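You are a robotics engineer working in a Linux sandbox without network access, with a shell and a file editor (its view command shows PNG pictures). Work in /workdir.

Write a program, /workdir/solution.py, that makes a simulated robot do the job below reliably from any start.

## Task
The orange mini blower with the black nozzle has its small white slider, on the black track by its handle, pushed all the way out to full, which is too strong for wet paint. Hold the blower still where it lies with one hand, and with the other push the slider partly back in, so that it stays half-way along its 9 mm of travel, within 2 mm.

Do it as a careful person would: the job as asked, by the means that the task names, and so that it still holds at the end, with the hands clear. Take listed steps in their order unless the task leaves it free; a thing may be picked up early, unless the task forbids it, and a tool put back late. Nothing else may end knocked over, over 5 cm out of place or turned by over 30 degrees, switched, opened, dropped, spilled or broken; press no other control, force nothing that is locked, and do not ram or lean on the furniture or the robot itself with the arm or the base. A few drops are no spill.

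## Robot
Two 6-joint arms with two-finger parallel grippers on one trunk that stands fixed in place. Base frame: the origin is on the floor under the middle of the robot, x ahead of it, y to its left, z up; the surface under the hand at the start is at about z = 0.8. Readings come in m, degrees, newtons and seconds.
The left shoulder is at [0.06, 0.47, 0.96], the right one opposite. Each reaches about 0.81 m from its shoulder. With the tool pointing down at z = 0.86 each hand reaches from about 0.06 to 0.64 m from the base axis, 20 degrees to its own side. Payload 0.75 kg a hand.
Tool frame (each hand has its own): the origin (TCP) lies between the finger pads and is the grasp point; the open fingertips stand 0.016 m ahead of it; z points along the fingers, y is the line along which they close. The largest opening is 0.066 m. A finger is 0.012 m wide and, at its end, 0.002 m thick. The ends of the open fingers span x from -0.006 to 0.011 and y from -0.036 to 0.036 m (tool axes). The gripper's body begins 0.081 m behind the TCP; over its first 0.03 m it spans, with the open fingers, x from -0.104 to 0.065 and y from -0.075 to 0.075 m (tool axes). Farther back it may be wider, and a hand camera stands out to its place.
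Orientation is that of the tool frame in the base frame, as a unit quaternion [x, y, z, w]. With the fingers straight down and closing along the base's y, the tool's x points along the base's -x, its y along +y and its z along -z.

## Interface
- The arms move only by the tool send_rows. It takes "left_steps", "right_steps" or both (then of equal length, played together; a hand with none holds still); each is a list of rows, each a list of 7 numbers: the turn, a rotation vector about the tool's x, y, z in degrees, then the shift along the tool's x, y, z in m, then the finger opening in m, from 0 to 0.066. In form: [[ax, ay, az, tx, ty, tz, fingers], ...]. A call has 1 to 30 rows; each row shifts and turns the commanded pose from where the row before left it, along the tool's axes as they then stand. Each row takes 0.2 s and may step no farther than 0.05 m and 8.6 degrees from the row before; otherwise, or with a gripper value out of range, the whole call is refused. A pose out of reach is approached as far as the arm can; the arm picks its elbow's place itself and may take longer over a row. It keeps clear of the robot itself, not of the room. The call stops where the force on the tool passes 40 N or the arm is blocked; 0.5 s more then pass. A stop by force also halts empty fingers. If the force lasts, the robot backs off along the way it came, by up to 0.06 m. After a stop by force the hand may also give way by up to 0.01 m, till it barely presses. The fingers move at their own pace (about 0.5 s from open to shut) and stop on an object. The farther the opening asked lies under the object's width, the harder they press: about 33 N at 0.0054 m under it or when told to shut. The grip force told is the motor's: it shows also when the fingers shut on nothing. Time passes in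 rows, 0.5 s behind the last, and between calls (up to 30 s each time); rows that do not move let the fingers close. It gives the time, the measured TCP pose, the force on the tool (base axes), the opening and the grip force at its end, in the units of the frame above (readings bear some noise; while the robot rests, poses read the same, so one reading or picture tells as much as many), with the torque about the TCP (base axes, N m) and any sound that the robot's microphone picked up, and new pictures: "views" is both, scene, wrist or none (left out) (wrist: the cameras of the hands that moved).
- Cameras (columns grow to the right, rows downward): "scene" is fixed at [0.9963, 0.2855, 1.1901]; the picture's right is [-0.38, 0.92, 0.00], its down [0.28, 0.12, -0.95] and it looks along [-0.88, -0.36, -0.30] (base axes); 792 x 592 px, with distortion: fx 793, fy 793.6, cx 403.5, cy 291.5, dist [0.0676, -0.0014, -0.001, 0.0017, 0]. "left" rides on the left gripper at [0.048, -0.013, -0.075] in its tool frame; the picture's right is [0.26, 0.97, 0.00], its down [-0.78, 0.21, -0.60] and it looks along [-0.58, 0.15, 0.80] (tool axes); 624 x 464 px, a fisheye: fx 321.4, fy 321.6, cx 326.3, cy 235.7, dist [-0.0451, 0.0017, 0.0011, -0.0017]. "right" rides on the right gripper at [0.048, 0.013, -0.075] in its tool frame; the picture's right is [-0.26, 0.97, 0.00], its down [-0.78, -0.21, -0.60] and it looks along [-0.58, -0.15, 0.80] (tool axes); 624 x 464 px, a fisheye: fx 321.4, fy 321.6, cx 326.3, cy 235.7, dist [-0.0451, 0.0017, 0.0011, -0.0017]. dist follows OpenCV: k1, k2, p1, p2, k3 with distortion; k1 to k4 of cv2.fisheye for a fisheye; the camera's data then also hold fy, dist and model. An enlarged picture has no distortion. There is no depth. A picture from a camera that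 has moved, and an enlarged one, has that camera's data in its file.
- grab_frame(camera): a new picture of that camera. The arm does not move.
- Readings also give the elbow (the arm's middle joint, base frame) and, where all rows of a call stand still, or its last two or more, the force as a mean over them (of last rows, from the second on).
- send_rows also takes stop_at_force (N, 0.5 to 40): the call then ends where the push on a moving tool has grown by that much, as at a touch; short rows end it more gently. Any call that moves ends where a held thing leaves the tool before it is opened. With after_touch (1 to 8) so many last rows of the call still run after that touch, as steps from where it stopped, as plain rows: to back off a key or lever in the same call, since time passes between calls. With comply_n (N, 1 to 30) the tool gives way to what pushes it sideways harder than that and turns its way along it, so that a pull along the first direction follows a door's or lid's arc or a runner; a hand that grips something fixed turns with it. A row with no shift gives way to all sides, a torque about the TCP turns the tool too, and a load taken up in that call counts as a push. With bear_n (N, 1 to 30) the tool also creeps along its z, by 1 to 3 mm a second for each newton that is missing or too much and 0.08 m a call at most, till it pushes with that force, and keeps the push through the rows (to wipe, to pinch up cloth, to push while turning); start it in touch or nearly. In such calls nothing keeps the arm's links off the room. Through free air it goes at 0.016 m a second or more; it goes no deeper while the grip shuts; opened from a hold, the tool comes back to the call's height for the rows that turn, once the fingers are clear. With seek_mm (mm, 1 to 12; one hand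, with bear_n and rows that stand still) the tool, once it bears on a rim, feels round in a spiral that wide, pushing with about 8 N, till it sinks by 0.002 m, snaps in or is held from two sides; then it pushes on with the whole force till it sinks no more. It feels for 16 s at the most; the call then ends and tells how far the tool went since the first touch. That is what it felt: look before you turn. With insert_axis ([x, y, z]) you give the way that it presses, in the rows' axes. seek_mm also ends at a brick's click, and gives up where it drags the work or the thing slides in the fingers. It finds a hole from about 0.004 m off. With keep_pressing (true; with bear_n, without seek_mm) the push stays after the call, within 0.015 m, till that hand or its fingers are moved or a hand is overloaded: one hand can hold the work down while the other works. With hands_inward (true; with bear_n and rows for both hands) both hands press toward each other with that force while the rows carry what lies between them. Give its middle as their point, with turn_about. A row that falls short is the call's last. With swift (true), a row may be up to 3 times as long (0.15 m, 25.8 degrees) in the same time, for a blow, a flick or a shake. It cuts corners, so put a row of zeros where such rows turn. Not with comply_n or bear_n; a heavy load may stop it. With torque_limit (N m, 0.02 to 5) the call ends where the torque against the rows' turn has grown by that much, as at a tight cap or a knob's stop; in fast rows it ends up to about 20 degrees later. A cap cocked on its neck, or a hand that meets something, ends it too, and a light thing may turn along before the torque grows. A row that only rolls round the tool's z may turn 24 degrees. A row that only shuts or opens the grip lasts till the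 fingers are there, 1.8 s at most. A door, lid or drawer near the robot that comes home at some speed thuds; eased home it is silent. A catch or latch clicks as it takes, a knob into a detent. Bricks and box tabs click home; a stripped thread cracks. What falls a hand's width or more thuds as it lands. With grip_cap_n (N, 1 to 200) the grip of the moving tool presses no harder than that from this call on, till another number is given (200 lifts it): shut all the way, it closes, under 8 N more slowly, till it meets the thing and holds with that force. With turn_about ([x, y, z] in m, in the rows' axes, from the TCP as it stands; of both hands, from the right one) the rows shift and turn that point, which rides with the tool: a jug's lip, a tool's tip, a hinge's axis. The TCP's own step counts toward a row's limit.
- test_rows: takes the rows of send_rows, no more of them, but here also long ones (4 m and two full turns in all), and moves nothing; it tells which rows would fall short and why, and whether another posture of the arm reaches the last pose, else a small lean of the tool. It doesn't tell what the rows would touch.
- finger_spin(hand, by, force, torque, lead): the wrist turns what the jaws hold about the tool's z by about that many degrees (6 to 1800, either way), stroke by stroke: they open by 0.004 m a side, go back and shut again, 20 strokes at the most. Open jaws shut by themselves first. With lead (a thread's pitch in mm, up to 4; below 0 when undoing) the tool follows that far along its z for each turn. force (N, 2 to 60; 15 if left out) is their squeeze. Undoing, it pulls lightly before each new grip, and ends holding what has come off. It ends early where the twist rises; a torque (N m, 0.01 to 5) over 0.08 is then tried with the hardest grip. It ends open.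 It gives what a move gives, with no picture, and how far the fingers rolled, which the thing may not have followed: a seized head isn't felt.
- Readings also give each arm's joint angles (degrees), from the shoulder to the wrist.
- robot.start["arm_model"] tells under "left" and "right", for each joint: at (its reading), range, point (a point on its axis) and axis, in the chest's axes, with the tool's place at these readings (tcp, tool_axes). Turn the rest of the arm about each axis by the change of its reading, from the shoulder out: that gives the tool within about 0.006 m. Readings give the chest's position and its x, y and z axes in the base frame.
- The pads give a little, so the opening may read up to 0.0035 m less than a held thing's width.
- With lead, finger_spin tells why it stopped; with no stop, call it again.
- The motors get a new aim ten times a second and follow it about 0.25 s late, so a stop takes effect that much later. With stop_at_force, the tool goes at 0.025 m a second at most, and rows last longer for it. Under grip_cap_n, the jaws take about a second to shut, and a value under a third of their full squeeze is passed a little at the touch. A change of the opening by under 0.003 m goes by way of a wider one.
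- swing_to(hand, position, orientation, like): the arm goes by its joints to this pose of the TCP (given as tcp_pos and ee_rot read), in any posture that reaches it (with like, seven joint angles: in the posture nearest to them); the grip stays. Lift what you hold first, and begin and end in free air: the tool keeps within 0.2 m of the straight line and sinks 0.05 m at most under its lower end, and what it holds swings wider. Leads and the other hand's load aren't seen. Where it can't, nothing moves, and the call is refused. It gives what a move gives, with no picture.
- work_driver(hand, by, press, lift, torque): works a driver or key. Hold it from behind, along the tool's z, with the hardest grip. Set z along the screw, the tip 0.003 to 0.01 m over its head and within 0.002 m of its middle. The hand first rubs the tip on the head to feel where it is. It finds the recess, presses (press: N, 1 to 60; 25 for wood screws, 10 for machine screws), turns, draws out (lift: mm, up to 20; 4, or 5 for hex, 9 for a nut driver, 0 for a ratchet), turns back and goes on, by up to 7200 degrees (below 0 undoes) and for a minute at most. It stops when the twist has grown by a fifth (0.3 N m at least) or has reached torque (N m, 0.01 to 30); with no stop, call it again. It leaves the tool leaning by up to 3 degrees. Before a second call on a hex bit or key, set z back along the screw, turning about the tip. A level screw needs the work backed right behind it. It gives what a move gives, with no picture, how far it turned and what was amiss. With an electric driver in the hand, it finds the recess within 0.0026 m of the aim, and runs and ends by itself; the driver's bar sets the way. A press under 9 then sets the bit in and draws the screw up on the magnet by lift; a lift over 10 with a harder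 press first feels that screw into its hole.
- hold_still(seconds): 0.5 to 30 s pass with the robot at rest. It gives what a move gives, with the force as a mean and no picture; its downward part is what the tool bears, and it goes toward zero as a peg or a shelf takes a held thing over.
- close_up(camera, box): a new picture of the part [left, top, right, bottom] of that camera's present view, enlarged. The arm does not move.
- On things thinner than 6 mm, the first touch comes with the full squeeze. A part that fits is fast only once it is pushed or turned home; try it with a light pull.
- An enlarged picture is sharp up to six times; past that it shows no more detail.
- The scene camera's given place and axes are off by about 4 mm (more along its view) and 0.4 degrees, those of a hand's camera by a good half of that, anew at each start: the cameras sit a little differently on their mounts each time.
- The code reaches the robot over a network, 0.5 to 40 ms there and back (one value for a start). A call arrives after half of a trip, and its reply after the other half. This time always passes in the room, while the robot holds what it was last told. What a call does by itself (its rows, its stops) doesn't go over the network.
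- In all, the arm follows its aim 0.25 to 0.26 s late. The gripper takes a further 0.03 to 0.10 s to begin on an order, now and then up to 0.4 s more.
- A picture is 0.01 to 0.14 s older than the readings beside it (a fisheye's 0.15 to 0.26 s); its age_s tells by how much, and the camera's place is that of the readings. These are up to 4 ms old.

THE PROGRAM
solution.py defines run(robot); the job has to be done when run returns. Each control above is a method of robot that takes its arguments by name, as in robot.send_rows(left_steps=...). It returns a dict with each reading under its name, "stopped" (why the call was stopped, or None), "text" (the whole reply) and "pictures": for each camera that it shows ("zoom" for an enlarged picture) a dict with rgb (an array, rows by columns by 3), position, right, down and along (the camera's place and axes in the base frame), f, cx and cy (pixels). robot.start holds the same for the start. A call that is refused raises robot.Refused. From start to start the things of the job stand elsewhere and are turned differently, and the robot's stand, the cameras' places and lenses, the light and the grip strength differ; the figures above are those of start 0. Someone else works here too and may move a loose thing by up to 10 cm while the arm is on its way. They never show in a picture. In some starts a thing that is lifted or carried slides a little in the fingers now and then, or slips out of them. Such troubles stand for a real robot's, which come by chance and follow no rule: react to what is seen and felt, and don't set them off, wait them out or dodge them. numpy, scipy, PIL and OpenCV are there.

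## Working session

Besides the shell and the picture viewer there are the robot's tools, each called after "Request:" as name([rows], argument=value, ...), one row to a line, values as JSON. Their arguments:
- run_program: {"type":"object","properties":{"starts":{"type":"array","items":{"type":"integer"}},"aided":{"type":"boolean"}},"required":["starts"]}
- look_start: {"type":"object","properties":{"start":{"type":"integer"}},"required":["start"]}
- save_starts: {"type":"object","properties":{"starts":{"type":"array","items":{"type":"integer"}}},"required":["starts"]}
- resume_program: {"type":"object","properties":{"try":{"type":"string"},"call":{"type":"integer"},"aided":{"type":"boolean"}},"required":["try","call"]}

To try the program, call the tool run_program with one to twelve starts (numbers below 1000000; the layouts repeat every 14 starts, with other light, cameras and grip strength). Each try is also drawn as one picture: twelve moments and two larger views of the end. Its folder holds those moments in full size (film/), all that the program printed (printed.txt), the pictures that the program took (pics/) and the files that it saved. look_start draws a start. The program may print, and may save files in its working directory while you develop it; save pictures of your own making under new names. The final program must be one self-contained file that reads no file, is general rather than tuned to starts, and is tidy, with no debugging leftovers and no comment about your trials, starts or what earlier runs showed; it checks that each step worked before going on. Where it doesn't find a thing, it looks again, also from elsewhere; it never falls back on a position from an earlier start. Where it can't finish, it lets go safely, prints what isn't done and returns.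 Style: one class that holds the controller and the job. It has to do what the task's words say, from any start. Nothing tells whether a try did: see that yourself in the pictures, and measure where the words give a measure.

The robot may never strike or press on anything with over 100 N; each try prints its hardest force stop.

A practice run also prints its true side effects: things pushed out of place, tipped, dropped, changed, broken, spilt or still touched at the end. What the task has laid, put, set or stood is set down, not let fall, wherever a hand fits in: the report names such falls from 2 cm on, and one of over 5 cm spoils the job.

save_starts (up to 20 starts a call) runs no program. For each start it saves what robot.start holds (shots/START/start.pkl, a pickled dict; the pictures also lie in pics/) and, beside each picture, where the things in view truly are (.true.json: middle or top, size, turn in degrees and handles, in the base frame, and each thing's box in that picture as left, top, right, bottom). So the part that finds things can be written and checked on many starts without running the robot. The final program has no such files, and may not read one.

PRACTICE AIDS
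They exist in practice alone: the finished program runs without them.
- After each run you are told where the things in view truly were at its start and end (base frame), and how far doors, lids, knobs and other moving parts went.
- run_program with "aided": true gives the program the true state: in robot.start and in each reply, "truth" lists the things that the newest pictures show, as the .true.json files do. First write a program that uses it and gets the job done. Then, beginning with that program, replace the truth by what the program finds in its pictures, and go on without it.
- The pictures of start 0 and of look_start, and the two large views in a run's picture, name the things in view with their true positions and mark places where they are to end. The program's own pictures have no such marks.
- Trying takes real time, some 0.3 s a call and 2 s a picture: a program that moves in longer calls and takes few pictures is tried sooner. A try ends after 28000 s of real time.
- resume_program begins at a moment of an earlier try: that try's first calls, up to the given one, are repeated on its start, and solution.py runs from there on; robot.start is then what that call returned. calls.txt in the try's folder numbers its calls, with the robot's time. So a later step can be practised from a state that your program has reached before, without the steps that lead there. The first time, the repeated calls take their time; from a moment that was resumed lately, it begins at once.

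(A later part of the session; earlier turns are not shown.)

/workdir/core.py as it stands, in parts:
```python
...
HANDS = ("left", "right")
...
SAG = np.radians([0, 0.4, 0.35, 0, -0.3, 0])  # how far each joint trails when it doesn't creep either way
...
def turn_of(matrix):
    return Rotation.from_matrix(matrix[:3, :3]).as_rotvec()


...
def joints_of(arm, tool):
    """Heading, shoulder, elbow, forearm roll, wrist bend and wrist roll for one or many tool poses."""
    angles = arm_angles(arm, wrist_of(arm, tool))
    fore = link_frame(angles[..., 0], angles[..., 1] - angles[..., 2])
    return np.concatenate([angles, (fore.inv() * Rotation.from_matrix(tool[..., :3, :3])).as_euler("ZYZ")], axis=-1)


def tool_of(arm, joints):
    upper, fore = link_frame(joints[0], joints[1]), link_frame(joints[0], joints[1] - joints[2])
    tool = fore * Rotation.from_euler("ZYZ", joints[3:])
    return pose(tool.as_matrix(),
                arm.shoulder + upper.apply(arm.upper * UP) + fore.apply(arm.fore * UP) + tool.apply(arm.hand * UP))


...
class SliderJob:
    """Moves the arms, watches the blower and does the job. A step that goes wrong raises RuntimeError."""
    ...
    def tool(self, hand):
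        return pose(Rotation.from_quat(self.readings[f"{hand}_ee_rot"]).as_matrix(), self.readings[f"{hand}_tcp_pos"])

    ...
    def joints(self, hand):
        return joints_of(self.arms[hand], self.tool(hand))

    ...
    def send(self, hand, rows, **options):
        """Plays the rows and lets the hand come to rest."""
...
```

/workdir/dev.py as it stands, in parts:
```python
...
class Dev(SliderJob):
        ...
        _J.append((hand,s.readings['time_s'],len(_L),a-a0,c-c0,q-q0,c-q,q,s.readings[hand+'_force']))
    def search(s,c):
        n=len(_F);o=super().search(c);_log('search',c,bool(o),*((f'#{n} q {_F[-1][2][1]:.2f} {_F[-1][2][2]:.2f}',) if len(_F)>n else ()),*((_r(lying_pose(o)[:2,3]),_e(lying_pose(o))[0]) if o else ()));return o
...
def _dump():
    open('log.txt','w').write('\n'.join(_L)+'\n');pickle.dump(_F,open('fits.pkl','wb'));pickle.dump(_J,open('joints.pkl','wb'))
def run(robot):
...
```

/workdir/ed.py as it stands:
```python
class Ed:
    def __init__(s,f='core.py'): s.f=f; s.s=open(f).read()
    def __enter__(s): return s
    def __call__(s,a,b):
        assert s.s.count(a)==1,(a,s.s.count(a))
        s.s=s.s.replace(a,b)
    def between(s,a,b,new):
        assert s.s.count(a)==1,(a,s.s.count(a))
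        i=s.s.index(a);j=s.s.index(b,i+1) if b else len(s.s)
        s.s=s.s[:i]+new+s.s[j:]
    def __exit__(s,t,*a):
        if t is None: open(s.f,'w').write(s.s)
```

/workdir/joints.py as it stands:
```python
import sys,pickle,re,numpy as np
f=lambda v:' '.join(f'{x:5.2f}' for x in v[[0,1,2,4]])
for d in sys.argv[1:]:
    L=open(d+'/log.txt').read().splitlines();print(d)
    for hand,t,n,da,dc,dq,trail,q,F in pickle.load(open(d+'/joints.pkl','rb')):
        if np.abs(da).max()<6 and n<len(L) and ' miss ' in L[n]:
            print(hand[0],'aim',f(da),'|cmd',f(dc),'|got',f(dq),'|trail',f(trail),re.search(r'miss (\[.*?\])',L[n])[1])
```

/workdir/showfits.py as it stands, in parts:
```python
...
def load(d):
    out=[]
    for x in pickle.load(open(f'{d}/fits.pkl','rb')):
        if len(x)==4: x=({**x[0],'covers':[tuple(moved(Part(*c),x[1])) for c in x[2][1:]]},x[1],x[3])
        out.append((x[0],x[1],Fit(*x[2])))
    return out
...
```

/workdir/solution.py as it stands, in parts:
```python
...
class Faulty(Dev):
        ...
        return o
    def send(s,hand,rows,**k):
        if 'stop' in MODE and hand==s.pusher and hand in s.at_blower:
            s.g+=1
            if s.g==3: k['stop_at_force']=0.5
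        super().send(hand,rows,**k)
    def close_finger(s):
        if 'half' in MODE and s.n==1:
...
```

Request:
run_program(starts=[2,5,8])

```text
start 2: the program ran to its end; ended at 170 s after 136 calls; force stops 0; side effects: none; picture: runs/015_start2/film.png
truly, at the start (base frame, m): mini blower middle [0.424, -0.047, 0.824], turned 177.0 degrees; blower switch middle [0.365, -0.072, 0.844], slid to 0.009 (shut 0.0, open 0.009); blower cord middle [0.452, 0.224, 0.807]; yoghurt pot middle [0.557, -0.328, 0.83], turned 170.0 degrees; oval painting middle [0.622, -0.318, 0.863], turned -105.0 degrees; wet coaster middle [0.595, 0.205, 0.863], turned 110.0 degrees; yoghurt pot middle [0.656, -0.216, 0.83], turned -70.0 degrees; yoghurt pot middle [0.595, 0.205, 0.83], turned 30.0 degrees; mouth tube middle [0.621, 0.021, 0.811], turned -86.0 degrees
truly, at the end (base frame, m): mini blower middle [0.424, -0.049, 0.824], turned 177.0 degrees; blower switch middle [0.369, -0.073, 0.843], slid to 0.0047 (shut 0.0, open 0.009); blower cord middle [0.452, 0.224, 0.807]; wet coaster middle [0.595, 0.205, 0.863], turned 110.0 degrees; yoghurt pot middle [0.557, -0.328, 0.83], turned 170.0 degrees; yoghurt pot middle [0.595, 0.205, 0.83], turned 30.0 degrees; wet coaster middle [0.585, 0.335, 0.863], turned 70.0 degrees; oval painting middle [0.622, -0.318, 0.863], turned -105.0 degrees; yoghurt pot middle [0.585, 0.335, 0.83], turned 30.0 degrees; yoghurt pot middle [0.656, -0.216, 0.83], turned -70.0 degrees; mouth tube middle [0.621, 0.021, 0.811], turned -86.0 degrees
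truly, parts that move: blower switch slides from 0 (shut) to 9 (open) mm: 9 at the start, 4.7 to 9 on the way, 4.7 at the end
Trouble: the blower has been moved.
Trouble: the left hand was stopped (stopped in row 2 (left hand): the force on the tool changed by as much as was asked; the commanded pose now lies on the row's line, as far along as the tool got).
Done: the slider is 4.7 mm out; half-way is 4.5 mm.

start 5: the program ran to its end; ended at 185 s after 130 calls; force stops 0; side effects: none; picture: runs/015_start5/film.png
truly, at the start (base frame, m): mini blower middle [0.44, -0.101, 0.824], turned -126.0 degrees; blower switch middle [0.429, -0.164, 0.843], slid to 0.009 (shut 0.0, open 0.009); yoghurt pot middle [0.607, -0.377, 0.83], turned 170.0 degrees; blower cord middle [0.509, 0.111, 0.807]; oval painting middle [0.672, -0.368, 0.863], turned -105.0 degrees; yoghurt pot middle [0.706, -0.266, 0.83], turned -70.0 degrees; spare paint cup middle [0.607, -0.639, 0.824], turned -90.0 degrees; wet coaster middle [0.645, 0.155, 0.863], turned 110.0 degrees; yoghurt pot middle [0.645, 0.155, 0.83], turned 30.0 degrees; mouth tube middle [0.671, -0.028, 0.811], turned -86.0 degrees; cup of white paint middle [0.678, -0.636, 0.824], turned -50.0 degrees
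truly, at the end (base frame, m): mini blower middle [0.436, -0.103, 0.824], turned -117.0 degrees; blower switch middle [0.436, -0.163, 0.843], slid to 0.005 (shut 0.0, open 0.009); blower cord middle [0.51, 0.11, 0.807]; wet coaster middle [0.645, 0.155, 0.863], turned 110.0 degrees; yoghurt pot middle [0.607, -0.377, 0.83], turned 170.0 degrees; yoghurt pot middle [0.645, 0.155, 0.83], turned 30.0 degrees; wet coaster middle [0.635, 0.285, 0.863], turned 70.0 degrees; yoghurt pot middle [0.635, 0.285, 0.83], turned 30.0 degrees; oval painting middle [0.672, -0.368, 0.863], turned -105.0 degrees; yoghurt pot middle [0.706, -0.266, 0.83], turned -70.0 degrees; mouth tube middle [0.671, -0.028, 0.811], turned -86.0 degrees
truly, parts that move: blower switch slides from 0 (shut) to 9 (open) mm: 9 at the start, 5 to 9 on the way, 5 at the end
Trouble: the blower has been moved.
Trouble: the right hand was stopped (stopped in row 1 (right hand): the force on the tool changed by as much as was asked; the commanded pose now lies on the row's line, as far along as the tool got).
Done: the slider is 5.3 mm out; half-way is 4.5 mm.

start 8: the program ran to its end; ended at 180 s after 132 calls; force stops 0; side effects: none; picture: runs/015_start8/film.png
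truly, at the start (base frame, m): mini blower middle [0.415, -0.103, 0.824], turned -37.0 degrees; blower switch middle [0.478, -0.116, 0.843], slid to 0.009 (shut 0.0, open 0.009); blower cord middle [0.528, 0.106, 0.807]; wet coaster middle [0.645, 0.155, 0.863], turned 110.0 degrees; yoghurt pot middle [0.645, 0.155, 0.83], turned 30.0 degrees; wet coaster middle [0.635, 0.285, 0.863], turned 70.0 degrees; mouth tube middle [0.671, -0.029, 0.811], turned -86.0 degrees; yoghurt pot middle [0.635, 0.285, 0.83], turned 30.0 degrees; yoghurt pot middle [0.607, -0.378, 0.83], turned 170.0 degrees; oval painting middle [0.672, -0.368, 0.863], turned -105.0 degrees
truly, at the end (base frame, m): mini blower middle [0.415, -0.102, 0.824], turned -38.0 degrees; blower switch middle [0.474, -0.113, 0.843], slid to 0.0048 (shut 0.0, open 0.009); blower cord middle [0.528, 0.106, 0.807]; wet coaster middle [0.645, 0.155, 0.863], turned 110.0 degrees; yoghurt pot middle [0.607, -0.378, 0.83], turned 170.0 degrees; yoghurt pot middle [0.645, 0.155, 0.83], turned 30.0 degrees; wet coaster middle [0.635, 0.285, 0.863], turned 70.0 degrees; yoghurt pot middle [0.635, 0.285, 0.83], turned 30.0 degrees; oval painting middle [0.672, -0.368, 0.863], turned -105.0 degrees; yoghurt pot middle [0.706, -0.266, 0.83], turned -70.0 degrees; mouth tube middle [0.671, -0.029, 0.811], turned -86.0 degrees
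truly, parts that move: blower switch slides from 0 (shut) to 9 (open) mm: 9 at the start, 4.8 to 9 on the way, 4.8 at the end
Trouble: the blower has been moved.
Trouble: the right hand was stopped (stopped in row 2 (right hand): the force on the tool changed by as much as was asked; the commanded pose now lies on the row's line, as far along as the tool got).
Done: the slider is 4.8 mm out; half-way is 4.5 mm.
```

```bash
cd /workdir && grep " miss " runs/014_start9/log.txt | tail -17 | cut -c1-130; python3 joints.py runs/014_start9 | tail -9; grep -E "search|g \[ 0|plan" runs/015_start5/log.txt | cut -c1-120; grep -B3 "g \[ 0" runs/015_start5/log.txt | cut -c1-130
```

```text
128.1 #29 l miss [ 5.1 -2.3 -9. ] jump 1.4 q 0.91 0.57 g [66.  65.9] 0.1 B [119.    0.4  -5.2] H [ 449.7 -219.5  831.5] tip 16.5
129.6 #30 l miss [ 0.4  0.5 -1.7] jump 0.3 q 0.91 0.54 g [66.  65.9] 0.2 B [118.9   0.4  -5.2] H [ 449.6 -219.5  831.5] tip 13.5
131.4 #31 l miss [-0.   0.9 -0.8] jump 0.6 q 0.92 0.55 g [66.  65.9] 0.2 B [118.7   0.8  -5.2] H [ 449.7 -220.   831.6] tip 13.2
132.6 #32 l miss [-1.4  1.5 -5.4] jump 0.6 q 0.92 0.57 g [66.  65.9] 0.0 B [119.    0.9  -5.1] H [ 449.9 -220.2  831.8] tip 12.0
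133.9 #33 l miss [-1.5  1.5 -5.6] jump 0.2 q 0.91 0.57 g [66.  65.9] 0.1 B [119.    0.9  -5.2] H [ 450.  -220.1  831.8] tip 11.8
135.4 #34 l miss [-1.9  1.5 -5.4] jump 0.1 q 0.92 0.57 g [66.  65.9] 0.2 B [119.1   0.9  -5.2] H [ 450.  -220.1  831.9] tip 11.6
136.8 #35 l miss [-1.9  1.1 -0.7] jump 0.6 q 0.92 0.54 g [66.  65.9] 0.1 B [118.9   1.2  -5.2] H [ 450.4 -220.6  831.9] tip 11.3
138.1 #36 l miss [-4.1  2.2 -5.3] jump 0.8 q 0.92 0.56 g [66.  65.9] 0.0 B [118.9   1.2  -5.3] H [ 450.3 -220.5  832. ] tip 9.6
139.3 #37 l miss [-4.5  2.3 -5.4] jump 0.1 q 0.92 0.56 g [66.  65.9] 0.1 B [118.9   1.3  -5.2] H [ 450.4 -220.4  832. ] tip 9.5
140.8 #38 l miss [-2.7  0.9 -0.4] jump 1.2 q 0.91 0.52 g [66.  65.6] 0.0 B [118.8   1.4  -5.3] H [ 450.6 -220.6  832.1] tip 10.3
142.1 #39 l miss [-2.5  0.8 -0.5] jump 0.2 q 0.90 0.52 g [66.  65.3] 0.0 B [118.8   1.5  -5.3] H [ 450.6 -220.6  832.2] tip 10.3
143.3 #40 l miss [-2.5  0.8 -0.5] jump 0.3 q 0.90 0.52 g [66.  65.3] 0.1 B [118.8   1.6  -5.3] H [ 450.6 -220.4  832.3] tip 10.4
144.6 #41 l miss [-3.   1.1 -2.6] jump 0.7 q 0.93 0.54 g [66.  65.9] 0.0 B [118.8   1.5  -5.3] H [ 450.6 -220.3  832.4] tip 10.4
146.0 #42 l miss [-3.7  1.4 -2.5] jump 0.2 q 0.94 0.54 g [58.6 58.2] 0.1 B [118.8   1.5  -5.5] H [ 450.6 -220.3  832.4] tip 6.1
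147.3 #43 l miss [-2.5  0.4 -2.7] jump 0.1 q 0.93 0.54 g [56.6 56.3] 0.0 B [118.9   1.5  -5.4] H [ 450.6 -220.2  832.4] tip 5.5
148.5 #44 l miss [-2.  -0.  -2.9] jump 0.3 q 0.93 0.54 g [54.6 54.4] 0.1 B [119.    1.5  -5.5] H [ 450.6 -220.2  832.4] tip 5.0
149.8 #45 l miss [-1.4 -0.3 -3.2] jump 0.0 q 0.93 0.54 g [53.3 53.1] 0.0 B [118.8   1.5  -5.5] H [ 450.5 -220.2  832.3] tip 4.7
l aim  0.73 -4.63 -4.30  0.27 |cmd  0.79 -4.83 -5.03  0.74 |got  0.50 -4.44 -4.25  0.60 |trail  0.27 -0.59 -0.35 -0.29 [ 15.7 -13.  -27.1]
l aim  0.49 -2.99 -3.22  0.02 |cmd  0.49 -2.99 -3.22  0.15 |got  0.46 -2.96 -3.03 -0.01 |trail  0.31 -0.61 -0.55 -0.12 [ 5.1 -2.3 -9. ]
l aim  0.04 -1.20 -1.40  0.16 |cmd  0.04 -1.20 -1.40  0.34 |got  0.17 -1.92 -2.91  1.18 |trail  0.17  0.12  0.96 -0.97 [ 0.4  0.5 -1.7]
l aim -0.04 -0.17 -0.12 -0.03 |cmd -0.16 -0.68 -0.47 -0.03 |got -0.04 -0.24 -0.12 -0.16 |trail  0.06 -0.33  0.61 -0.84 [-0.   0.9 -0.8]
l aim -0.01  0.05  0.94 -0.79 |cmd -0.05  0.20  0.94 -0.79 |got -0.02 -0.07 -0.12  0.05 |trail -0.03  0.86  2.79 -2.15 [-1.9  1.5 -5.4]
l aim -0.00  0.13  1.08 -0.85 |cmd -0.02  0.13  1.08 -0.85 |got -0.10  0.24  1.69 -1.85 |trail  0.05  0.75  2.19 -1.15 [-1.9  1.1 -0.7]
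l aim  0.04  0.59  2.12 -1.37 |cmd  0.09  0.97  2.12 -1.37 |got -0.15  0.29  1.91 -1.63 |trail  0.24  1.10  1.61 -0.75 [-2.7  0.9 -0.4]
l aim  0.04  0.46  1.11 -0.58 |cmd  0.04  0.46  1.11 -0.58 |got  0.01  0.62  1.39 -1.13 |trail  0.27  0.93  1.33 -0.21 [-2.5  0.8 -0.5]
l aim  0.04  0.39  0.97 -0.52 |cmd  0.04  0.39  0.97 -0.52 |got -0.02  0.22  0.47 -0.36 |trail  0.33  1.11  1.83 -0.37 [-2.5  0.8 -0.5]
search scene True #0 q 0.82 0.44 [ 425.9 -107.3] -125.8
search left True #1 q 0.92 0.66 [ 437.3 -113.2] -122.7
search right True #2 q 0.85 0.67 [ 435.5 -112.4] -123.3
plan hold left x-74 roll16 g52 skew10 rise12 tilts [29, 20]
search left True #3 q 0.87 0.62 [ 436.1 -113.3] -122.5
search scene True #4 q 0.82 0.44 [ 425.9 -107.3] -125.8
search left True #5 q 0.92 0.67 [ 437.3 -112.7] -122.7
search right True #6 q 0.84 0.67 [ 435.9 -112.3] -123.3
plan hold left x-73 roll32 g40 skew0 rise16 tilts [35, 18]
search left True #7 q 0.97 1.00 [ 431.1 -114. ] -122.8
plan hold left x-73 roll32 g40 skew0 rise16 tilts [35, 18]
 74.6 #13 l miss [-0.4  0.2 -0.8] jump 1.5 q 0.93 1.07 g [ 0.  24.4] 10.8 B [-121.4   -3.4   -0.7] H [488.4 -55.5 834.5]
search right True #14 q 0.88 0.88 [ 435.4 -116.8] -121.7
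plan hold left x-73 roll32 g40 skew0 rise16 tilts [35, 18]
search scene True #16 q 0.83 0.45 [ 425.4 -107.9] -123.2
search left True #17 q 0.88 0.63 [ 436.9 -113.5] -120.1
search right True #18 q 0.85 0.68 [ 435.6 -113.4] -120.7
plan hold left x-73 roll32 g40 skew10 rise12 tilts [35, 20]
search left True #19 q 0.96 1.00 [ 430.5 -114.8] -120.2
plan hold left x-73 roll32 g40 skew10 rise12 tilts [35, 20]
136.3 #25 l miss [ 1.7  0.9 -5.7] jump 6.2 q 0.94 1.02 g [ 0.  24.1] 10.4 B [-115.6   -3.1   -0.9] H [484. -53. 830.]
search right True #26 q 0.89 0.82 [ 428.2 -114.5] -116.1
plan hold left x-73 roll31 g40 skew10 rise12 tilts [35, 20]
search scene True #36 q 0.81 0.44 [ 422.9 -109.9] -117.5
search left True #37 q 0.90 0.61 [ 434.5 -115.3] -114.3
search right True #38 q 0.88 0.71 [ 433. -115.] -115.0
 67.5 #10 l miss [0.2 1.5 7.7] jump 0.5 q 0.93 1.15 g [40.4 40. ] 0.2 B [-122.7   -3.3   -0.6] H [488.7 -52.  841.6]
 68.9 #11 l miss [0.4 0.5 2.5] jump 0.4 q 0.93 1.12 g [40.4 40. ] 0.0 B [-122.6   -3.3   -0.6] H [489.5 -54.  837. ]
 70.1 #12 l miss [-0.3  1.1  0.9] jump 0.2 q 0.93 1.12 g [40.4 40. ] 0.1 B [-122.7   -3.3   -0.6] H [489.9 -55.8 836.3]
 74.6 #13 l miss [-0.4  0.2 -0.8] jump 1.5 q 0.93 1.07 g [ 0.  24.4] 10.8 B [-121.4   -3.4   -0.7] H [488.4 -55.5 834.5]
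--
128.8 #22 l miss [1.7 1.1 8.6] jump 0.4 q 0.94 1.14 g [40.4 39.8] 0.1 B [-120.1   -3.3   -0.7] H [486.  -48.5 841.8]
130.5 #23 l miss [-0.3 -0.1  3. ] jump 0.2 q 0.94 1.12 g [40.4 39.8] 0.1 B [-120.    -3.3   -0.7] H [485.3 -52.4 837.2]
131.8 #24 l miss [-0.4  0.9  0.1] jump 0.4 q 0.94 1.12 g [40.4 39.8] 0.1 B [-120.    -3.3   -0.7] H [486.8 -54.3 835. ]
136.3 #25 l miss [ 1.7  0.9 -5.7] jump 6.2 q 0.94 1.02 g [ 0.  24.1] 10.4 B [-115.6   -3.1   -0.9] H [484. -53. 830.]
```

```bash
cd /workdir && python3 - <<'E'
from ed import Ed
with Ed('dev.py') as rep:
    rep("    def search(s,c):","""    def send(s,hand,rows,**k):
        import sys
        j=lambda T:np.degrees(joints_of(s.arms[hand],T));t0=s.tool(hand);r0=np.array(s.readings[hand+'_joint angles'])
        super().send(hand,rows,**k);f=sys._getframe(1);name=f.f_code.co_name if f.f_code.co_name!='send' else f.f_back.f_code.co_name
        _S.append((hand,name,hand in s.at_blower,hand==s.holder,(s.tool(hand)-t0)[:3,3]*1000,j(s.tool(hand))-j(t0),j(s.command[hand])-j(s.tool(hand)),np.delete(np.array(s.readings[hand+'_joint angles'])-r0,2),s.readings[hand+'_force'],s.readings[hand+'_torque'],s.tool(hand),s.readings[hand+'_joint angles']))
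    def search(s,c):""")
    rep("_J=[]","_J=[];_S=[]")
    rep("pickle.dump(_J,open('joints.pkl','wb'))","pickle.dump(_J,open('joints.pkl','wb'));pickle.dump(_S,open('sends.pkl','wb'))")
E
cat core.py dev.py > solution.py
cat > sends.py <<'E'
import sys,pickle,numpy as np
f=lambda v:' '.join(f'{x:5.2f}' for x in v)
for d in sys.argv[2:]:
    S=pickle.load(open(d+'/sends.pkl','rb'));print(d)
    for i,x in enumerate(S):
        if x[1]=='relax' and 'PH'[x[3]] in sys.argv[1]:
            for y in S[i-2:i+3]: print('PH'[y[3]],y[1][:6].ljust(6),'dp',' '.join(f'{v:4.1f}' for v in y[4]),'|dq',f(y[5][[1,2,4]]),'|enc',f(y[7][[1,2,4]]),'|trail',f(y[6]),'F',y[8])
E
```

```text
(no output)
```

Request:
run_program(starts=[5,7,9])

```text
start 5: the program ran to its end; ended at 89 s after 71 calls; force stops 0; side effects: none; picture: runs/016_start5/film.png
truly, at the start (base frame, m): mini blower middle [0.44, -0.101, 0.824], turned -126.0 degrees; blower switch middle [0.429, -0.164, 0.843], slid to 0.009 (shut 0.0, open 0.009); yoghurt pot middle [0.607, -0.377, 0.83], turned 170.0 degrees; blower cord middle [0.509, 0.111, 0.807]; oval painting middle [0.672, -0.368, 0.863], turned -105.0 degrees; yoghurt pot middle [0.706, -0.266, 0.83], turned -70.0 degrees; spare paint cup middle [0.607, -0.639, 0.824], turned -90.0 degrees; wet coaster middle [0.645, 0.155, 0.863], turned 110.0 degrees; yoghurt pot middle [0.645, 0.155, 0.83], turned 30.0 degrees; mouth tube middle [0.671, -0.028, 0.811], turned -86.0 degrees; cup of white paint middle [0.678, -0.636, 0.824], turned -50.0 degrees
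truly, at the end (base frame, m): mini blower middle [0.441, -0.101, 0.824], turned -125.0 degrees; blower switch middle [0.433, -0.161, 0.843], slid to 0.0046 (shut 0.0, open 0.009); blower cord middle [0.51, 0.111, 0.807]; wet coaster middle [0.645, 0.155, 0.863], turned 110.0 degrees; yoghurt pot middle [0.607, -0.377, 0.83], turned 170.0 degrees; yoghurt pot middle [0.645, 0.155, 0.83], turned 30.0 degrees; wet coaster middle [0.635, 0.285, 0.863], turned 70.0 degrees; yoghurt pot middle [0.635, 0.285, 0.83], turned 30.0 degrees; oval painting middle [0.672, -0.368, 0.863], turned -105.0 degrees; yoghurt pot middle [0.706, -0.266, 0.83], turned -70.0 degrees; mouth tube middle [0.671, -0.028, 0.811], turned -86.0 degrees
truly, parts that move: blower switch slides from 0 (shut) to 9 (open) mm: 9 at the start, 4.6 to 9 on the way, 4.6 at the end
Done: the slider is 4.7 mm out; half-way is 4.5 mm.

start 7: the program ran to its end; ended at 93 s after 77 calls; force stops 0; side effects: none; picture: runs/016_start7/film.png
truly, at the start (base frame, m): mini blower middle [0.441, -0.1, 0.824], turned 154.0 degrees; blower switch middle [0.377, -0.1, 0.843], slid to 0.009 (shut 0.0, open 0.009); yoghurt pot middle [0.557, -0.327, 0.83], turned 170.0 degrees; oval painting middle [0.622, -0.318, 0.863], turned -105.0 degrees; blower cord middle [0.473, 0.207, 0.807]; yoghurt pot middle [0.656, -0.216, 0.83], turned -70.0 degrees; wet coaster middle [0.595, 0.205, 0.863], turned 110.0 degrees; spare paint cup middle [0.557, -0.589, 0.824], turned -90.0 degrees; yoghurt pot middle [0.595, 0.205, 0.83], turned 30.0 degrees; cup of white paint middle [0.628, -0.586, 0.824], turned -50.0 degrees; mouth tube middle [0.621, 0.022, 0.811], turned -86.0 degrees;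 wet coaster middle [0.585, 0.335, 0.863], turned 70.0 degrees
truly, at the end (base frame, m): mini blower middle [0.44, -0.101, 0.824], turned 152.0 degrees; blower switch middle [0.38, -0.1, 0.843], slid to 0.0047 (shut 0.0, open 0.009); blower cord middle [0.474, 0.207, 0.807]; yoghurt pot middle [0.557, -0.327, 0.83], turned 170.0 degrees; wet coaster middle [0.595, 0.205, 0.863], turned 110.0 degrees; yoghurt pot middle [0.595, 0.205, 0.83], turned 30.0 degrees; oval painting middle [0.622, -0.318, 0.863], turned -105.0 degrees; wet coaster middle [0.585, 0.335, 0.863], turned 70.0 degrees; yoghurt pot middle [0.656, -0.216, 0.83], turned -70.0 degrees; yoghurt pot middle [0.585, 0.335, 0.83], turned 30.0 degrees; mouth tube middle [0.621, 0.022, 0.811], turned -86.0 degrees
truly, parts that move: blower switch slides from 0 (shut) to 9 (open) mm: 9 at the start, 4.7 to 9 on the way, 4.7 at the end
Done: the slider is 4.7 mm out; half-way is 4.5 mm.

start 9: the program ran to its end; ended at 98 s after 75 calls; force stops 0; side effects: none; picture: runs/016_start9/film.png
truly, at the start (base frame, m): mini blower middle [0.437, -0.171, 0.824], turned 123.0 degrees; blower switch middle [0.383, -0.137, 0.843], slid to 0.009 (shut 0.0, open 0.009); yoghurt pot middle [0.557, -0.378, 0.83], turned 170.0 degrees; oval painting middle [0.622, -0.368, 0.863], turned -105.0 degrees; blower cord middle [0.492, 0.125, 0.806]; wet coaster middle [0.595, 0.155, 0.863], turned 110.0 degrees; yoghurt pot middle [0.656, -0.266, 0.83], turned -70.0 degrees; yoghurt pot middle [0.595, 0.155, 0.83], turned 30.0 degrees; mouth tube middle [0.621, -0.029, 0.811], turned -86.0 degrees; wet coaster middle [0.585, 0.285, 0.863], turned 70.0 degrees
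truly, at the end (base frame, m): mini blower middle [0.436, -0.17, 0.824], turned 123.0 degrees; blower switch middle [0.384, -0.14, 0.843], slid to 0.0046 (shut 0.0, open 0.009); blower cord middle [0.492, 0.126, 0.806]; wet coaster middle [0.595, 0.155, 0.863], turned 110.0 degrees; yoghurt pot middle [0.557, -0.378, 0.83], turned 170.0 degrees; yoghurt pot middle [0.595, 0.155, 0.83], turned 30.0 degrees; wet coaster middle [0.585, 0.285, 0.863], turned 70.0 degrees; oval painting middle [0.622, -0.368, 0.863], turned -105.0 degrees; yoghurt pot middle [0.585, 0.285, 0.83], turned 30.0 degrees; yoghurt pot middle [0.656, -0.266, 0.83], turned -70.0 degrees; mouth tube middle [0.621, -0.029, 0.811], turned -86.0 degrees; blower plug middle [0.532, 0.49, 0.845], turned -90.0 degrees
truly, parts that move: blower switch slides from 0 (shut) to 9 (open) mm: 9 at the start, 4.6 to 9 on the way, 4.6 at the end
Done: the slider is 4.6 mm out; half-way is 4.5 mm.
```

```bash
cd /workdir && python3 sends.py PH runs/016_start*
```

```text
runs/016_start5
H follow dp  0.3 -3.4 -4.7 |dq -1.10 -1.23  0.06 |enc  0.90 -1.00 -0.10 |trail -0.14 -0.48 -0.33  0.64 -0.11 -0.42 F [-17.9, 19.8, 2.9]
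H follow dp  1.1 -1.0 -0.7 |dq -0.60 -1.14  0.75 |enc  0.70 -1.20  0.80 |trail -0.03 -0.28  0.33  0.37 -0.61 -0.26 F [-20.2, 22.1, 1.8]
H relax  dp  0.0 -1.4  0.9 |dq -0.06 -0.15 -0.15 |enc  0.00 -0.10 -0.10 |trail  0.01  0.46  0.50  0.43 -0.15 -0.10 F [0.1, -0.1, 0.8]
H set_fi dp -0.2  0.6 -0.5 |dq  0.06  0.16 -0.01 |enc  0.00  0.00  0.10 |trail  0.03  0.40  0.34  0.23 -0.13 -0.02 F [1.4, -1.4, 0.7]
H take_h dp  0.5  0.0  0.2 |dq -0.05 -0.13  0.03 |enc  0.00 -0.10 -0.10 |trail  0.02  0.44  0.46  0.11 -0.17 -0.06 F [7.3, -8.7, 1.0]
P follow dp  0.1  5.0 -12.9 |dq -1.59  0.06 -1.70 |enc  1.60  0.10 -1.80 |trail  0.11 -0.45  0.37  0.50 -0.15  0.12 F [3.6, 2.2, 6.9]
P follow dp  0.0  1.1 -6.3 |dq -0.66  0.23 -0.90 |enc  0.70  0.00 -0.60 |trail  0.11 -0.35  0.27  0.48  0.00 -0.05 F [-1.1, -2.3, 3.7]
P relax  dp  0.4 -0.3 -0.2 |dq  0.00  0.02 -0.11 |enc  0.00  0.10 -0.20 |trail -0.05  0.40  0.33  0.31 -0.19 -0.21 F [5.2, 2.8, 1.7]
P set_fi dp  0.4 -0.2 -0.2 |dq -0.05 -0.05  0.01 |enc  0.00  0.00 -0.10 |trail  0.00  0.45  0.38  0.30 -0.19 -0.15 F [-1.6, -1.9, -0.9]
P set_fi dp -0.4 -0.2  0.0 |dq  0.03  0.03  0.08 |enc  0.10  0.00  0.10 |trail -0.03  0.42  0.35  0.40 -0.27 -0.13 F [-3.4, -2.1, -1.2]
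runs/016_start7
H follow dp  1.1  1.2 -1.6 |dq -0.29 -0.15 -0.39 |enc  0.30  0.00 -0.50 |trail -0.01 -0.54 -0.11  0.40 -0.54 -0.61 F [-13.7, -8.3, 3.0]
H follow dp -0.4 -0.4 -1.4 |dq  0.06  0.43 -0.52 |enc  0.00  0.20 -0.30 |trail -0.08 -0.31  0.07  0.34 -0.19 -0.46 F [4.7, 3.2, 4.0]
H relax  dp -0.5 -0.9 -0.6 |dq -0.02  0.04  0.18 |enc  0.00  0.20  0.00 |trail  0.03  0.42  0.31  0.10 -0.48  0.08 F [0.1, -0.1, 0.5]
H set_fi dp -0.8 -0.7 -2.1 |dq  0.05  0.54 -0.58 |enc  0.00  0.40 -0.40 |trail  0.01  0.38 -0.23  0.14  0.10  0.01 F [5.9, 3.9, -0.5]
H take_h dp -0.1 -0.1 -0.1 |dq -0.07 -0.14  0.23 |enc  0.00  0.10  0.00 |trail  0.02  0.45 -0.09  0.16 -0.13 -0.03 F [6.6, 3.7, 0.3]
P follow dp  0.1 -2.2 -3.9 |dq -0.73 -0.61 -0.13 |enc  0.70 -0.60 -0.10 |trail -0.12 -0.97 -0.77  0.06 -0.34 -0.20 F [-9.8, 15.2, 2.9]
P follow dp  0.0 -2.5 -1.1 |dq -0.46 -0.59 -0.11 |enc  0.40 -0.60 -0.10 |trail -0.07 -0.90 -0.58 -0.00 -0.27 -0.04 F [-10.5, 16.0, 3.8]
P relax  dp -0.3  0.0 -0.1 |dq -0.03 -0.06  0.17 |enc  0.00  0.00  0.10 |trail -0.02  0.43  0.41  0.11 -0.47 -0.05 F [5.5, -7.4, 0.8]
P set_fi dp -0.3  0.1  0.0 |dq  0.05  0.10 -0.05 |enc  0.00  0.10  0.00 |trail  0.00  0.38  0.31  0.14 -0.42 -0.06 F [6.0, -7.3, 1.0]
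P set_fi dp  0.2  0.0 -0.1 |dq  0.04  0.16 -0.31 |enc  0.00  0.00 -0.10 |trail  0.03  0.33  0.15  0.15 -0.12  0.19 F [5.4, -6.6, 0.4]
runs/016_start9
H follow dp -0.8  2.6 -13.8 |dq -1.84  0.07 -1.28 |enc  1.80  0.00 -1.10 |trail  0.16 -0.67 -0.12  0.42 -0.45 -0.53 F [-7.8, -5.4, 3.7]
H follow dp  1.4  2.8 -4.9 |dq -0.89 -0.35 -0.64 |enc  0.90 -0.20 -0.80 |trail  0.18 -0.62 -0.30  0.31 -0.33 -0.13 F [-12.9, -6.7, 3.9]
H relax  dp -0.2 -0.9 -0.6 |dq -0.01 -0.01  0.02 |enc  0.00 -0.10  0.00 |trail -0.02  0.41  0.36  0.49 -0.32 -0.38 F [-0.5, -0.2, -1.9]
H set_fi dp -0.1  0.0  0.1 |dq  0.03  0.02  0.00 |enc  0.00  0.00  0.00 |trail -0.03  0.39  0.34  0.49 -0.32 -0.39 F [2.4, 0.4, -1.5]
H take_h dp  0.0  0.1  0.0 |dq -0.02 -0.05  0.05 |enc  0.00  0.00  0.00 |trail -0.04  0.41  0.39  0.53 -0.37 -0.28 F [2.8, 0.7, -0.1]
P follow dp  1.1 -3.4 -2.5 |dq -1.17 -1.73  0.21 |enc  1.20 -1.90  0.30 |trail -0.26 -0.33  0.18 -0.05 -0.68  0.13 F [-15.2, 24.3, 2.4]
P follow dp -0.8 -0.9 -2.8 |dq  0.00  0.64 -0.92 |enc  0.00  0.70 -1.00 |trail -0.20 -0.49 -0.01 -0.04 -0.21  0.19 F [8.4, -11.1, 4.5]
P relax  dp -0.2  0.5 -0.5 |dq -0.03  0.03  0.18 |enc  0.00  0.00  0.20 |trail -0.08  0.43  0.32  0.26 -0.48 -0.16 F [-4.9, 7.0, -1.6]
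P set_fi dp  0.1  0.3 -1.9 |dq  0.06  0.48 -0.51 |enc -0.10  0.60 -0.50 |trail -0.04  0.36 -0.16  0.21  0.03 -0.05 F [-0.7, 0.6, -1.5]
P set_fi dp -0.6 -0.4  0.8 |dq  0.08  0.07 -0.03 |enc  0.00 -0.10  0.00 |trail -0.02  0.28 -0.23  0.44  0.05 -0.26 F [-6.1, 7.1, -1.9]
```

```bash
cd /workdir && cat > tau.py <<'E'
import sys,pickle,glob,numpy as np
from core import *
class R: pass
r=R();r.start=pickle.load(open('shots/0/start.pkl','rb'));J=SliderJob(r)
np.set_printoptions(suppress=True,precision=2,linewidth=150)
for d in sorted(glob.glob(f'runs/{sys.argv[1]}_start*')):
  S=pickle.load(open(d+'/sends.pkl','rb'))
  for hand in HANDS:
    rows=[]
    for x in S:
        if x[0]==hand and x[2]:
            a=J.arms[hand];q=joints_of(a,x[10]);T=tool_of(a,q);tau=[]
            for e in np.eye(6)*1e-5:
                U=tool_of(a,q+e);tau.append((np.dot(x[8],(U-T)[:3,3])+np.dot(x[9],turn_of(U[:3,:3]@T[:3,:3].T)))/1e-5)
            rows.append([*x[6],*tau])
    A=np.array(rows);o=''
    for j in (0,1,2,3,4):
        k,b=np.polyfit(A[:,6+j],A[:,j],1);o+=f' | j{j} zero {b:5.2f} k {k:5.2f} sd {np.std(A[:,j]-k*A[:,6+j]-b):.2f} tau {A[:,6+j].min():.1f} {A[:,6+j].max():.1f}'
    print(d[9:],hand[0],o)
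    if len(sys.argv)>2 and sys.argv[2] in d+hand: print(A[:,[1,7,2,8,4,10]])
E
python3 tau.py 016 start9left
```

```text
start5 l  | j0 zero -0.01 k  0.06 sd 0.08 tau -1.5 0.8 | j1 zero  0.17 k  0.19 sd 0.61 tau -2.4 1.7 | j2 zero  0.16 k -0.05 sd 0.33 tau -5.1 6.4 | j3 zero  0.40 k  0.13 sd 0.18 tau -0.3 0.4 | j4 zero -0.05 k -0.08 sd 0.20 tau -4.1 4.4
start5 r  | j0 zero -0.05 k -0.17 sd 0.09 tau -0.9 1.0 | j1 zero  0.37 k -0.27 sd 0.42 tau -3.9 3.4 | j2 zero  0.23 k -0.05 sd 0.20 tau -3.9 5.3 | j3 zero  0.36 k -0.03 sd 0.12 tau -0.2 0.2 | j4 zero -0.18 k -0.14 sd 0.18 tau -1.7 3.7
start7 l  | j0 zero -0.02 k  0.06 sd 0.05 tau -1.3 0.9 | j1 zero -0.04 k -0.18 sd 0.76 tau -1.5 1.4 | j2 zero -0.04 k -0.11 sd 0.25 tau -3.9 4.3 | j3 zero  0.08 k -0.36 sd 0.13 tau -0.3 0.4 | j4 zero -0.30 k -0.04 sd 0.19 tau -3.0 2.8
start7 r  | j0 zero -0.01 k -0.24 sd 0.09 tau -0.7 1.2 | j1 zero  0.02 k -0.22 sd 0.65 tau -3.4 2.5 | j2 zero -0.08 k -0.04 sd 0.26 tau -2.8 5.3 | j3 zero  0.29 k -0.96 sd 0.15 tau -0.3 0.2 | j4 zero -0.25 k -0.07 sd 0.29 tau -1.3 3.3
start9 l  | j0 zero -0.06 k  0.07 sd 0.09 tau -2.2 1.8 | j1 zero  0.06 k -0.00 sd 0.65 tau -2.4 4.0 | j2 zero -0.13 k -0.03 sd 0.32 tau -4.5 6.2 | j3 zero  0.14 k  0.11 sd 0.14 tau -0.2 0.7 | j4 zero -0.08 k -0.07 sd 0.24 tau -4.5 5.5
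[[-0.9  -1.31 -0.87  5.95 -0.55  4.54]
 [-0.87 -1.42 -0.69  5.25  0.1   4.17]
 [-0.49 -1.96 -0.36  6.17 -0.4   5.42]
 [-0.22 -2.11  0.22  6.2  -0.75  5.48]
 [-0.33 -1.21  0.18  4.96 -0.68  4.73]
 [-0.49  4.03 -0.01 -4.22 -0.21 -2.28]
 [ 0.43 -1.55  0.32  2.   -0.48  1.15]
 [ 0.36 -0.8  -0.16  0.47  0.03 -0.03]
 [ 0.28 -1.86 -0.23  2.32  0.05  1.37]
 [ 0.26 -0.85 -0.23  0.38  0.06 -0.15]
 [ 0.21  0.76 -0.37 -1.98  0.18 -1.48]
 [ 0.27  1.86 -0.28 -2.77  0.08 -1.86]
 [ 0.33  1.81 -0.18 -2.78 -0.02 -1.88]
 [ 0.2  -2.39 -0.2   3.89  0.13  2.7 ]
 [ 1.86 -1.04  0.4  -4.53  0.17 -4.52]]
start9 r  | j0 zero  0.03 k -0.12 sd 0.18 tau -0.5 1.8 | j1 zero  0.13 k -0.27 sd 0.40 tau -3.9 3.0 | j2 zero  0.20 k -0.08 sd 0.26 tau -2.8 4.6 | j3 zero  0.36 k  0.07 sd 0.15 tau -0.8 0.5 | j4 zero -0.26 k -0.10 sd 0.31 tau -1.0 3.3
```

```bash
cd /workdir && python3 - <<'E'
import sys,pickle,glob,numpy as np
J=[x for d in glob.glob('runs/01[2-6]_start*') for x in pickle.load(open(d+'/joints.pkl','rb')) if np.abs(x[3]).max()<4 and np.abs(x[3]).max()>1e-4]
dq=np.array([x[5] for x in J]);tr=np.array([x[6] for x in J]);dc=np.array([x[4] for x in J]);q=np.array([x[7] for x in J])
for j in range(6):
    for name,m in(('down',dq[:,j]<-.2),('up',dq[:,j]>.2)):
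        print(j,name,m.sum(),np.percentile(tr[m,j],[5,25,50,75,95]).round(2),'straight elbow',(m&(q[:,2]<42)).sum(),np.percentile(tr[m&(q[:,2]<42),j],[10,50,90]).round(2))
E
```

```text
0 down 31 [-0.31 -0.21 -0.12 -0.06  0.06] straight elbow 7 [-0.27 -0.14  0.  ]
0 up 59 [-0.08  0.05  0.12  0.17  0.32] straight elbow 6 [0.07 0.15 0.24]
1 down 151 [-0.97 -0.75 -0.6  -0.41 -0.21] straight elbow 33 [-0.94 -0.58 -0.2 ]
1 up 5 [0.78 0.93 1.1  1.11 1.66] straight elbow 5 [0.82 1.1  1.53]
2 down 98 [-0.92 -0.54 -0.28 -0.11  0.43] straight elbow 32 [-0.89 -0.17  0.62]
2 up 62 [-0.01  0.22  0.36  0.67  1.46] straight elbow 13 [0.03 0.43 1.79]
3 down 29 [-0.86 -0.39  0.02  0.42  0.9 ] straight elbow 10 [-0.27  0.4   0.98]
3 up 93 [-0.52 -0.04  0.19  0.5   0.8 ] straight elbow 17 [-0.55 -0.05  0.13]
4 down 137 [-0.76 -0.51 -0.3  -0.09  0.15] straight elbow 17 [-0.73 -0.21  0.16]
4 up 26 [-0.83 -0.5  -0.1   0.11  0.4 ] straight elbow 15 [-0.81 -0.25  0.03]
5 down 110 [-0.59 -0.41 -0.15  0.07  0.43] straight elbow 21 [-0.34 -0.    0.53]
5 up 38 [-0.5  -0.18  0.21  0.44  0.72] straight elbow 13 [-0.36  0.19  0.4 ]
```

```bash
cd /workdir && python3 - <<'E'
from ed import Ed
with Ed() as rep:
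    rep.between("SLACK = np.radians(","\nORANGE",'''SAG = np.radians([0, 0.25, 0.03, 0, 0, 0])  # how far the arm's weight makes each joint trail its command
SLACK = np.radians([0.08, 0.65, 0.28, 0, 0, 0])  # how far friction holds it off that place, either way
''')
    rep('''            lead = np.clip(lead + 3 * change, np.minimum(SLACK[0], lead), np.maximum(SLACK[1], lead))
''','''            hurried = lead + 3 * change * (SLACK > 0)
            lead = np.clip(hurried, np.minimum(SAG - SLACK, lead), np.maximum(SAG + SLACK, lead))
''')
    rep('''        lead, rows = joints_of(self.arms[hand], self.command[hand]) - course[0], []
''','''        lead, rows = self.lead(hand), []
''')
    rep('''    def rows_to(self''','''    def lead(self, hand):
        """How far each joint's command is ahead of its reading."""
        return joints_of(self.arms[hand], self.command[hand]) - self.joints(hand)

    def rows_to(self''')
    rep('''        self.send(hand, self.rows_to(hand, self.joints(hand) + SAG))
''','''        lead = self.lead(hand)
        self.send(hand, self.rows_to(hand, self.joints(hand) + lead + np.clip(SAG - lead, -SLACK, SLACK)))
''')
E
cat core.py dev.py > solution.py
cat > drift.py <<'E'
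import sys,glob,re,numpy as np
for d in sorted(glob.glob(f'runs/{sys.argv[1]}_start*'),key=lambda d:int(d.split('start')[1])):
    L=[l for l in open(d+'/log.txt').read().splitlines()];M=[l for l in L if ' miss ' in l]
    g=lambda l,k:np.array(re.search(k+r' \[(.*?)\]',l)[1].split(),float)
    i=max(k for k,l in enumerate(M) if 'g [ 0.' in l);sc=[l for l in L if 'search scene True' in l]
    k=max(k for k,l in enumerate(M) if 'g [66' in l)
    print(d[5:],'grip dH',(g(M[i],'H')-g(M[i-1],'H')).round(1),'yaw',round(g(M[i],'B')[0]-g(M[i-1],'B')[0],1),'creep',(g(M[-1],'H')-g(M[i],'H')).round(1),'Prelax',(g(M[k],'miss')-g(M[k-1],'miss')).round(1),(g(M[k+1],'miss')-g(M[k],'miss')).round(1),'total yaw',sc and round(float(sc[-1].split()[-1])-float(sc[0].split()[-1]),1))
E
python3 drift.py '01[36]'
```

```text
016_start5 grip dH [ 0.3 -0.8  0.6] yaw -0.4 creep [ 0.   0.4 -0.4] Prelax [-0.2 -0.7  0.3] [ 0.4 -0.5  0. ] total yaw 0.9
016_start7 grip dH [-1.4 -1.7 -2.8] yaw -1.6 creep [-0.3 -0.2  0.2] Prelax [0.4 0.1 0. ] [ 0.3 -0.1 -0.2] total yaw -2.2
016_start9 grip dH [-0.3 -0.8 -0.5] yaw -0.9 creep [-0.3 -0.3  0.3] Prelax [ 0.8  0.  -0.1] [0.8 0.9 1.5] total yaw -0.3
013_start23 grip dH [-0.2 -0.8 -0.6] yaw -0.7 creep [ 0.  -0.2  0. ] Prelax [0. 0. 0.] [ 0.2  0.  -0.1] total yaw -0.6
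013_start25 grip dH [-0.4 -0.3 -1.1] yaw 0.6 creep [0.1 0.  0.3] Prelax [ 0.   0.3 -0.1] [ 0.7  0.  -0.1] total yaw 0.4
013_start26 grip dH [ 0.4  1.1 -1.2] yaw -0.4 creep [ 0.4 -0.6  0.1] Prelax [-0.5 -0.3 -0.7] [ 1.1 -0.2 -0.4] total yaw -0.6
013_start27 grip dH [-0.4 -0.4  0.1] yaw -0.4 creep [ 0.1  0.  -0.1] Prelax [-0.2 -2.   1. ] [-0.7 -0.5  0.4] total yaw 1.5
013_start37 grip dH [-0.5 -0.2 -0.2] yaw -0.1 creep [-0.2  0.1  0.3] Prelax [-0.1  0.1  0. ] [0.  0.9 0.2] total yaw 0.0
013_start38 grip dH [-0.1 -0.4 -0.2] yaw -0.4 creep [-0.2 -0.5  0.1] Prelax [ 0.  -0.1  0. ] [ 0.5 -0.2  1.6] total yaw 0.0
```

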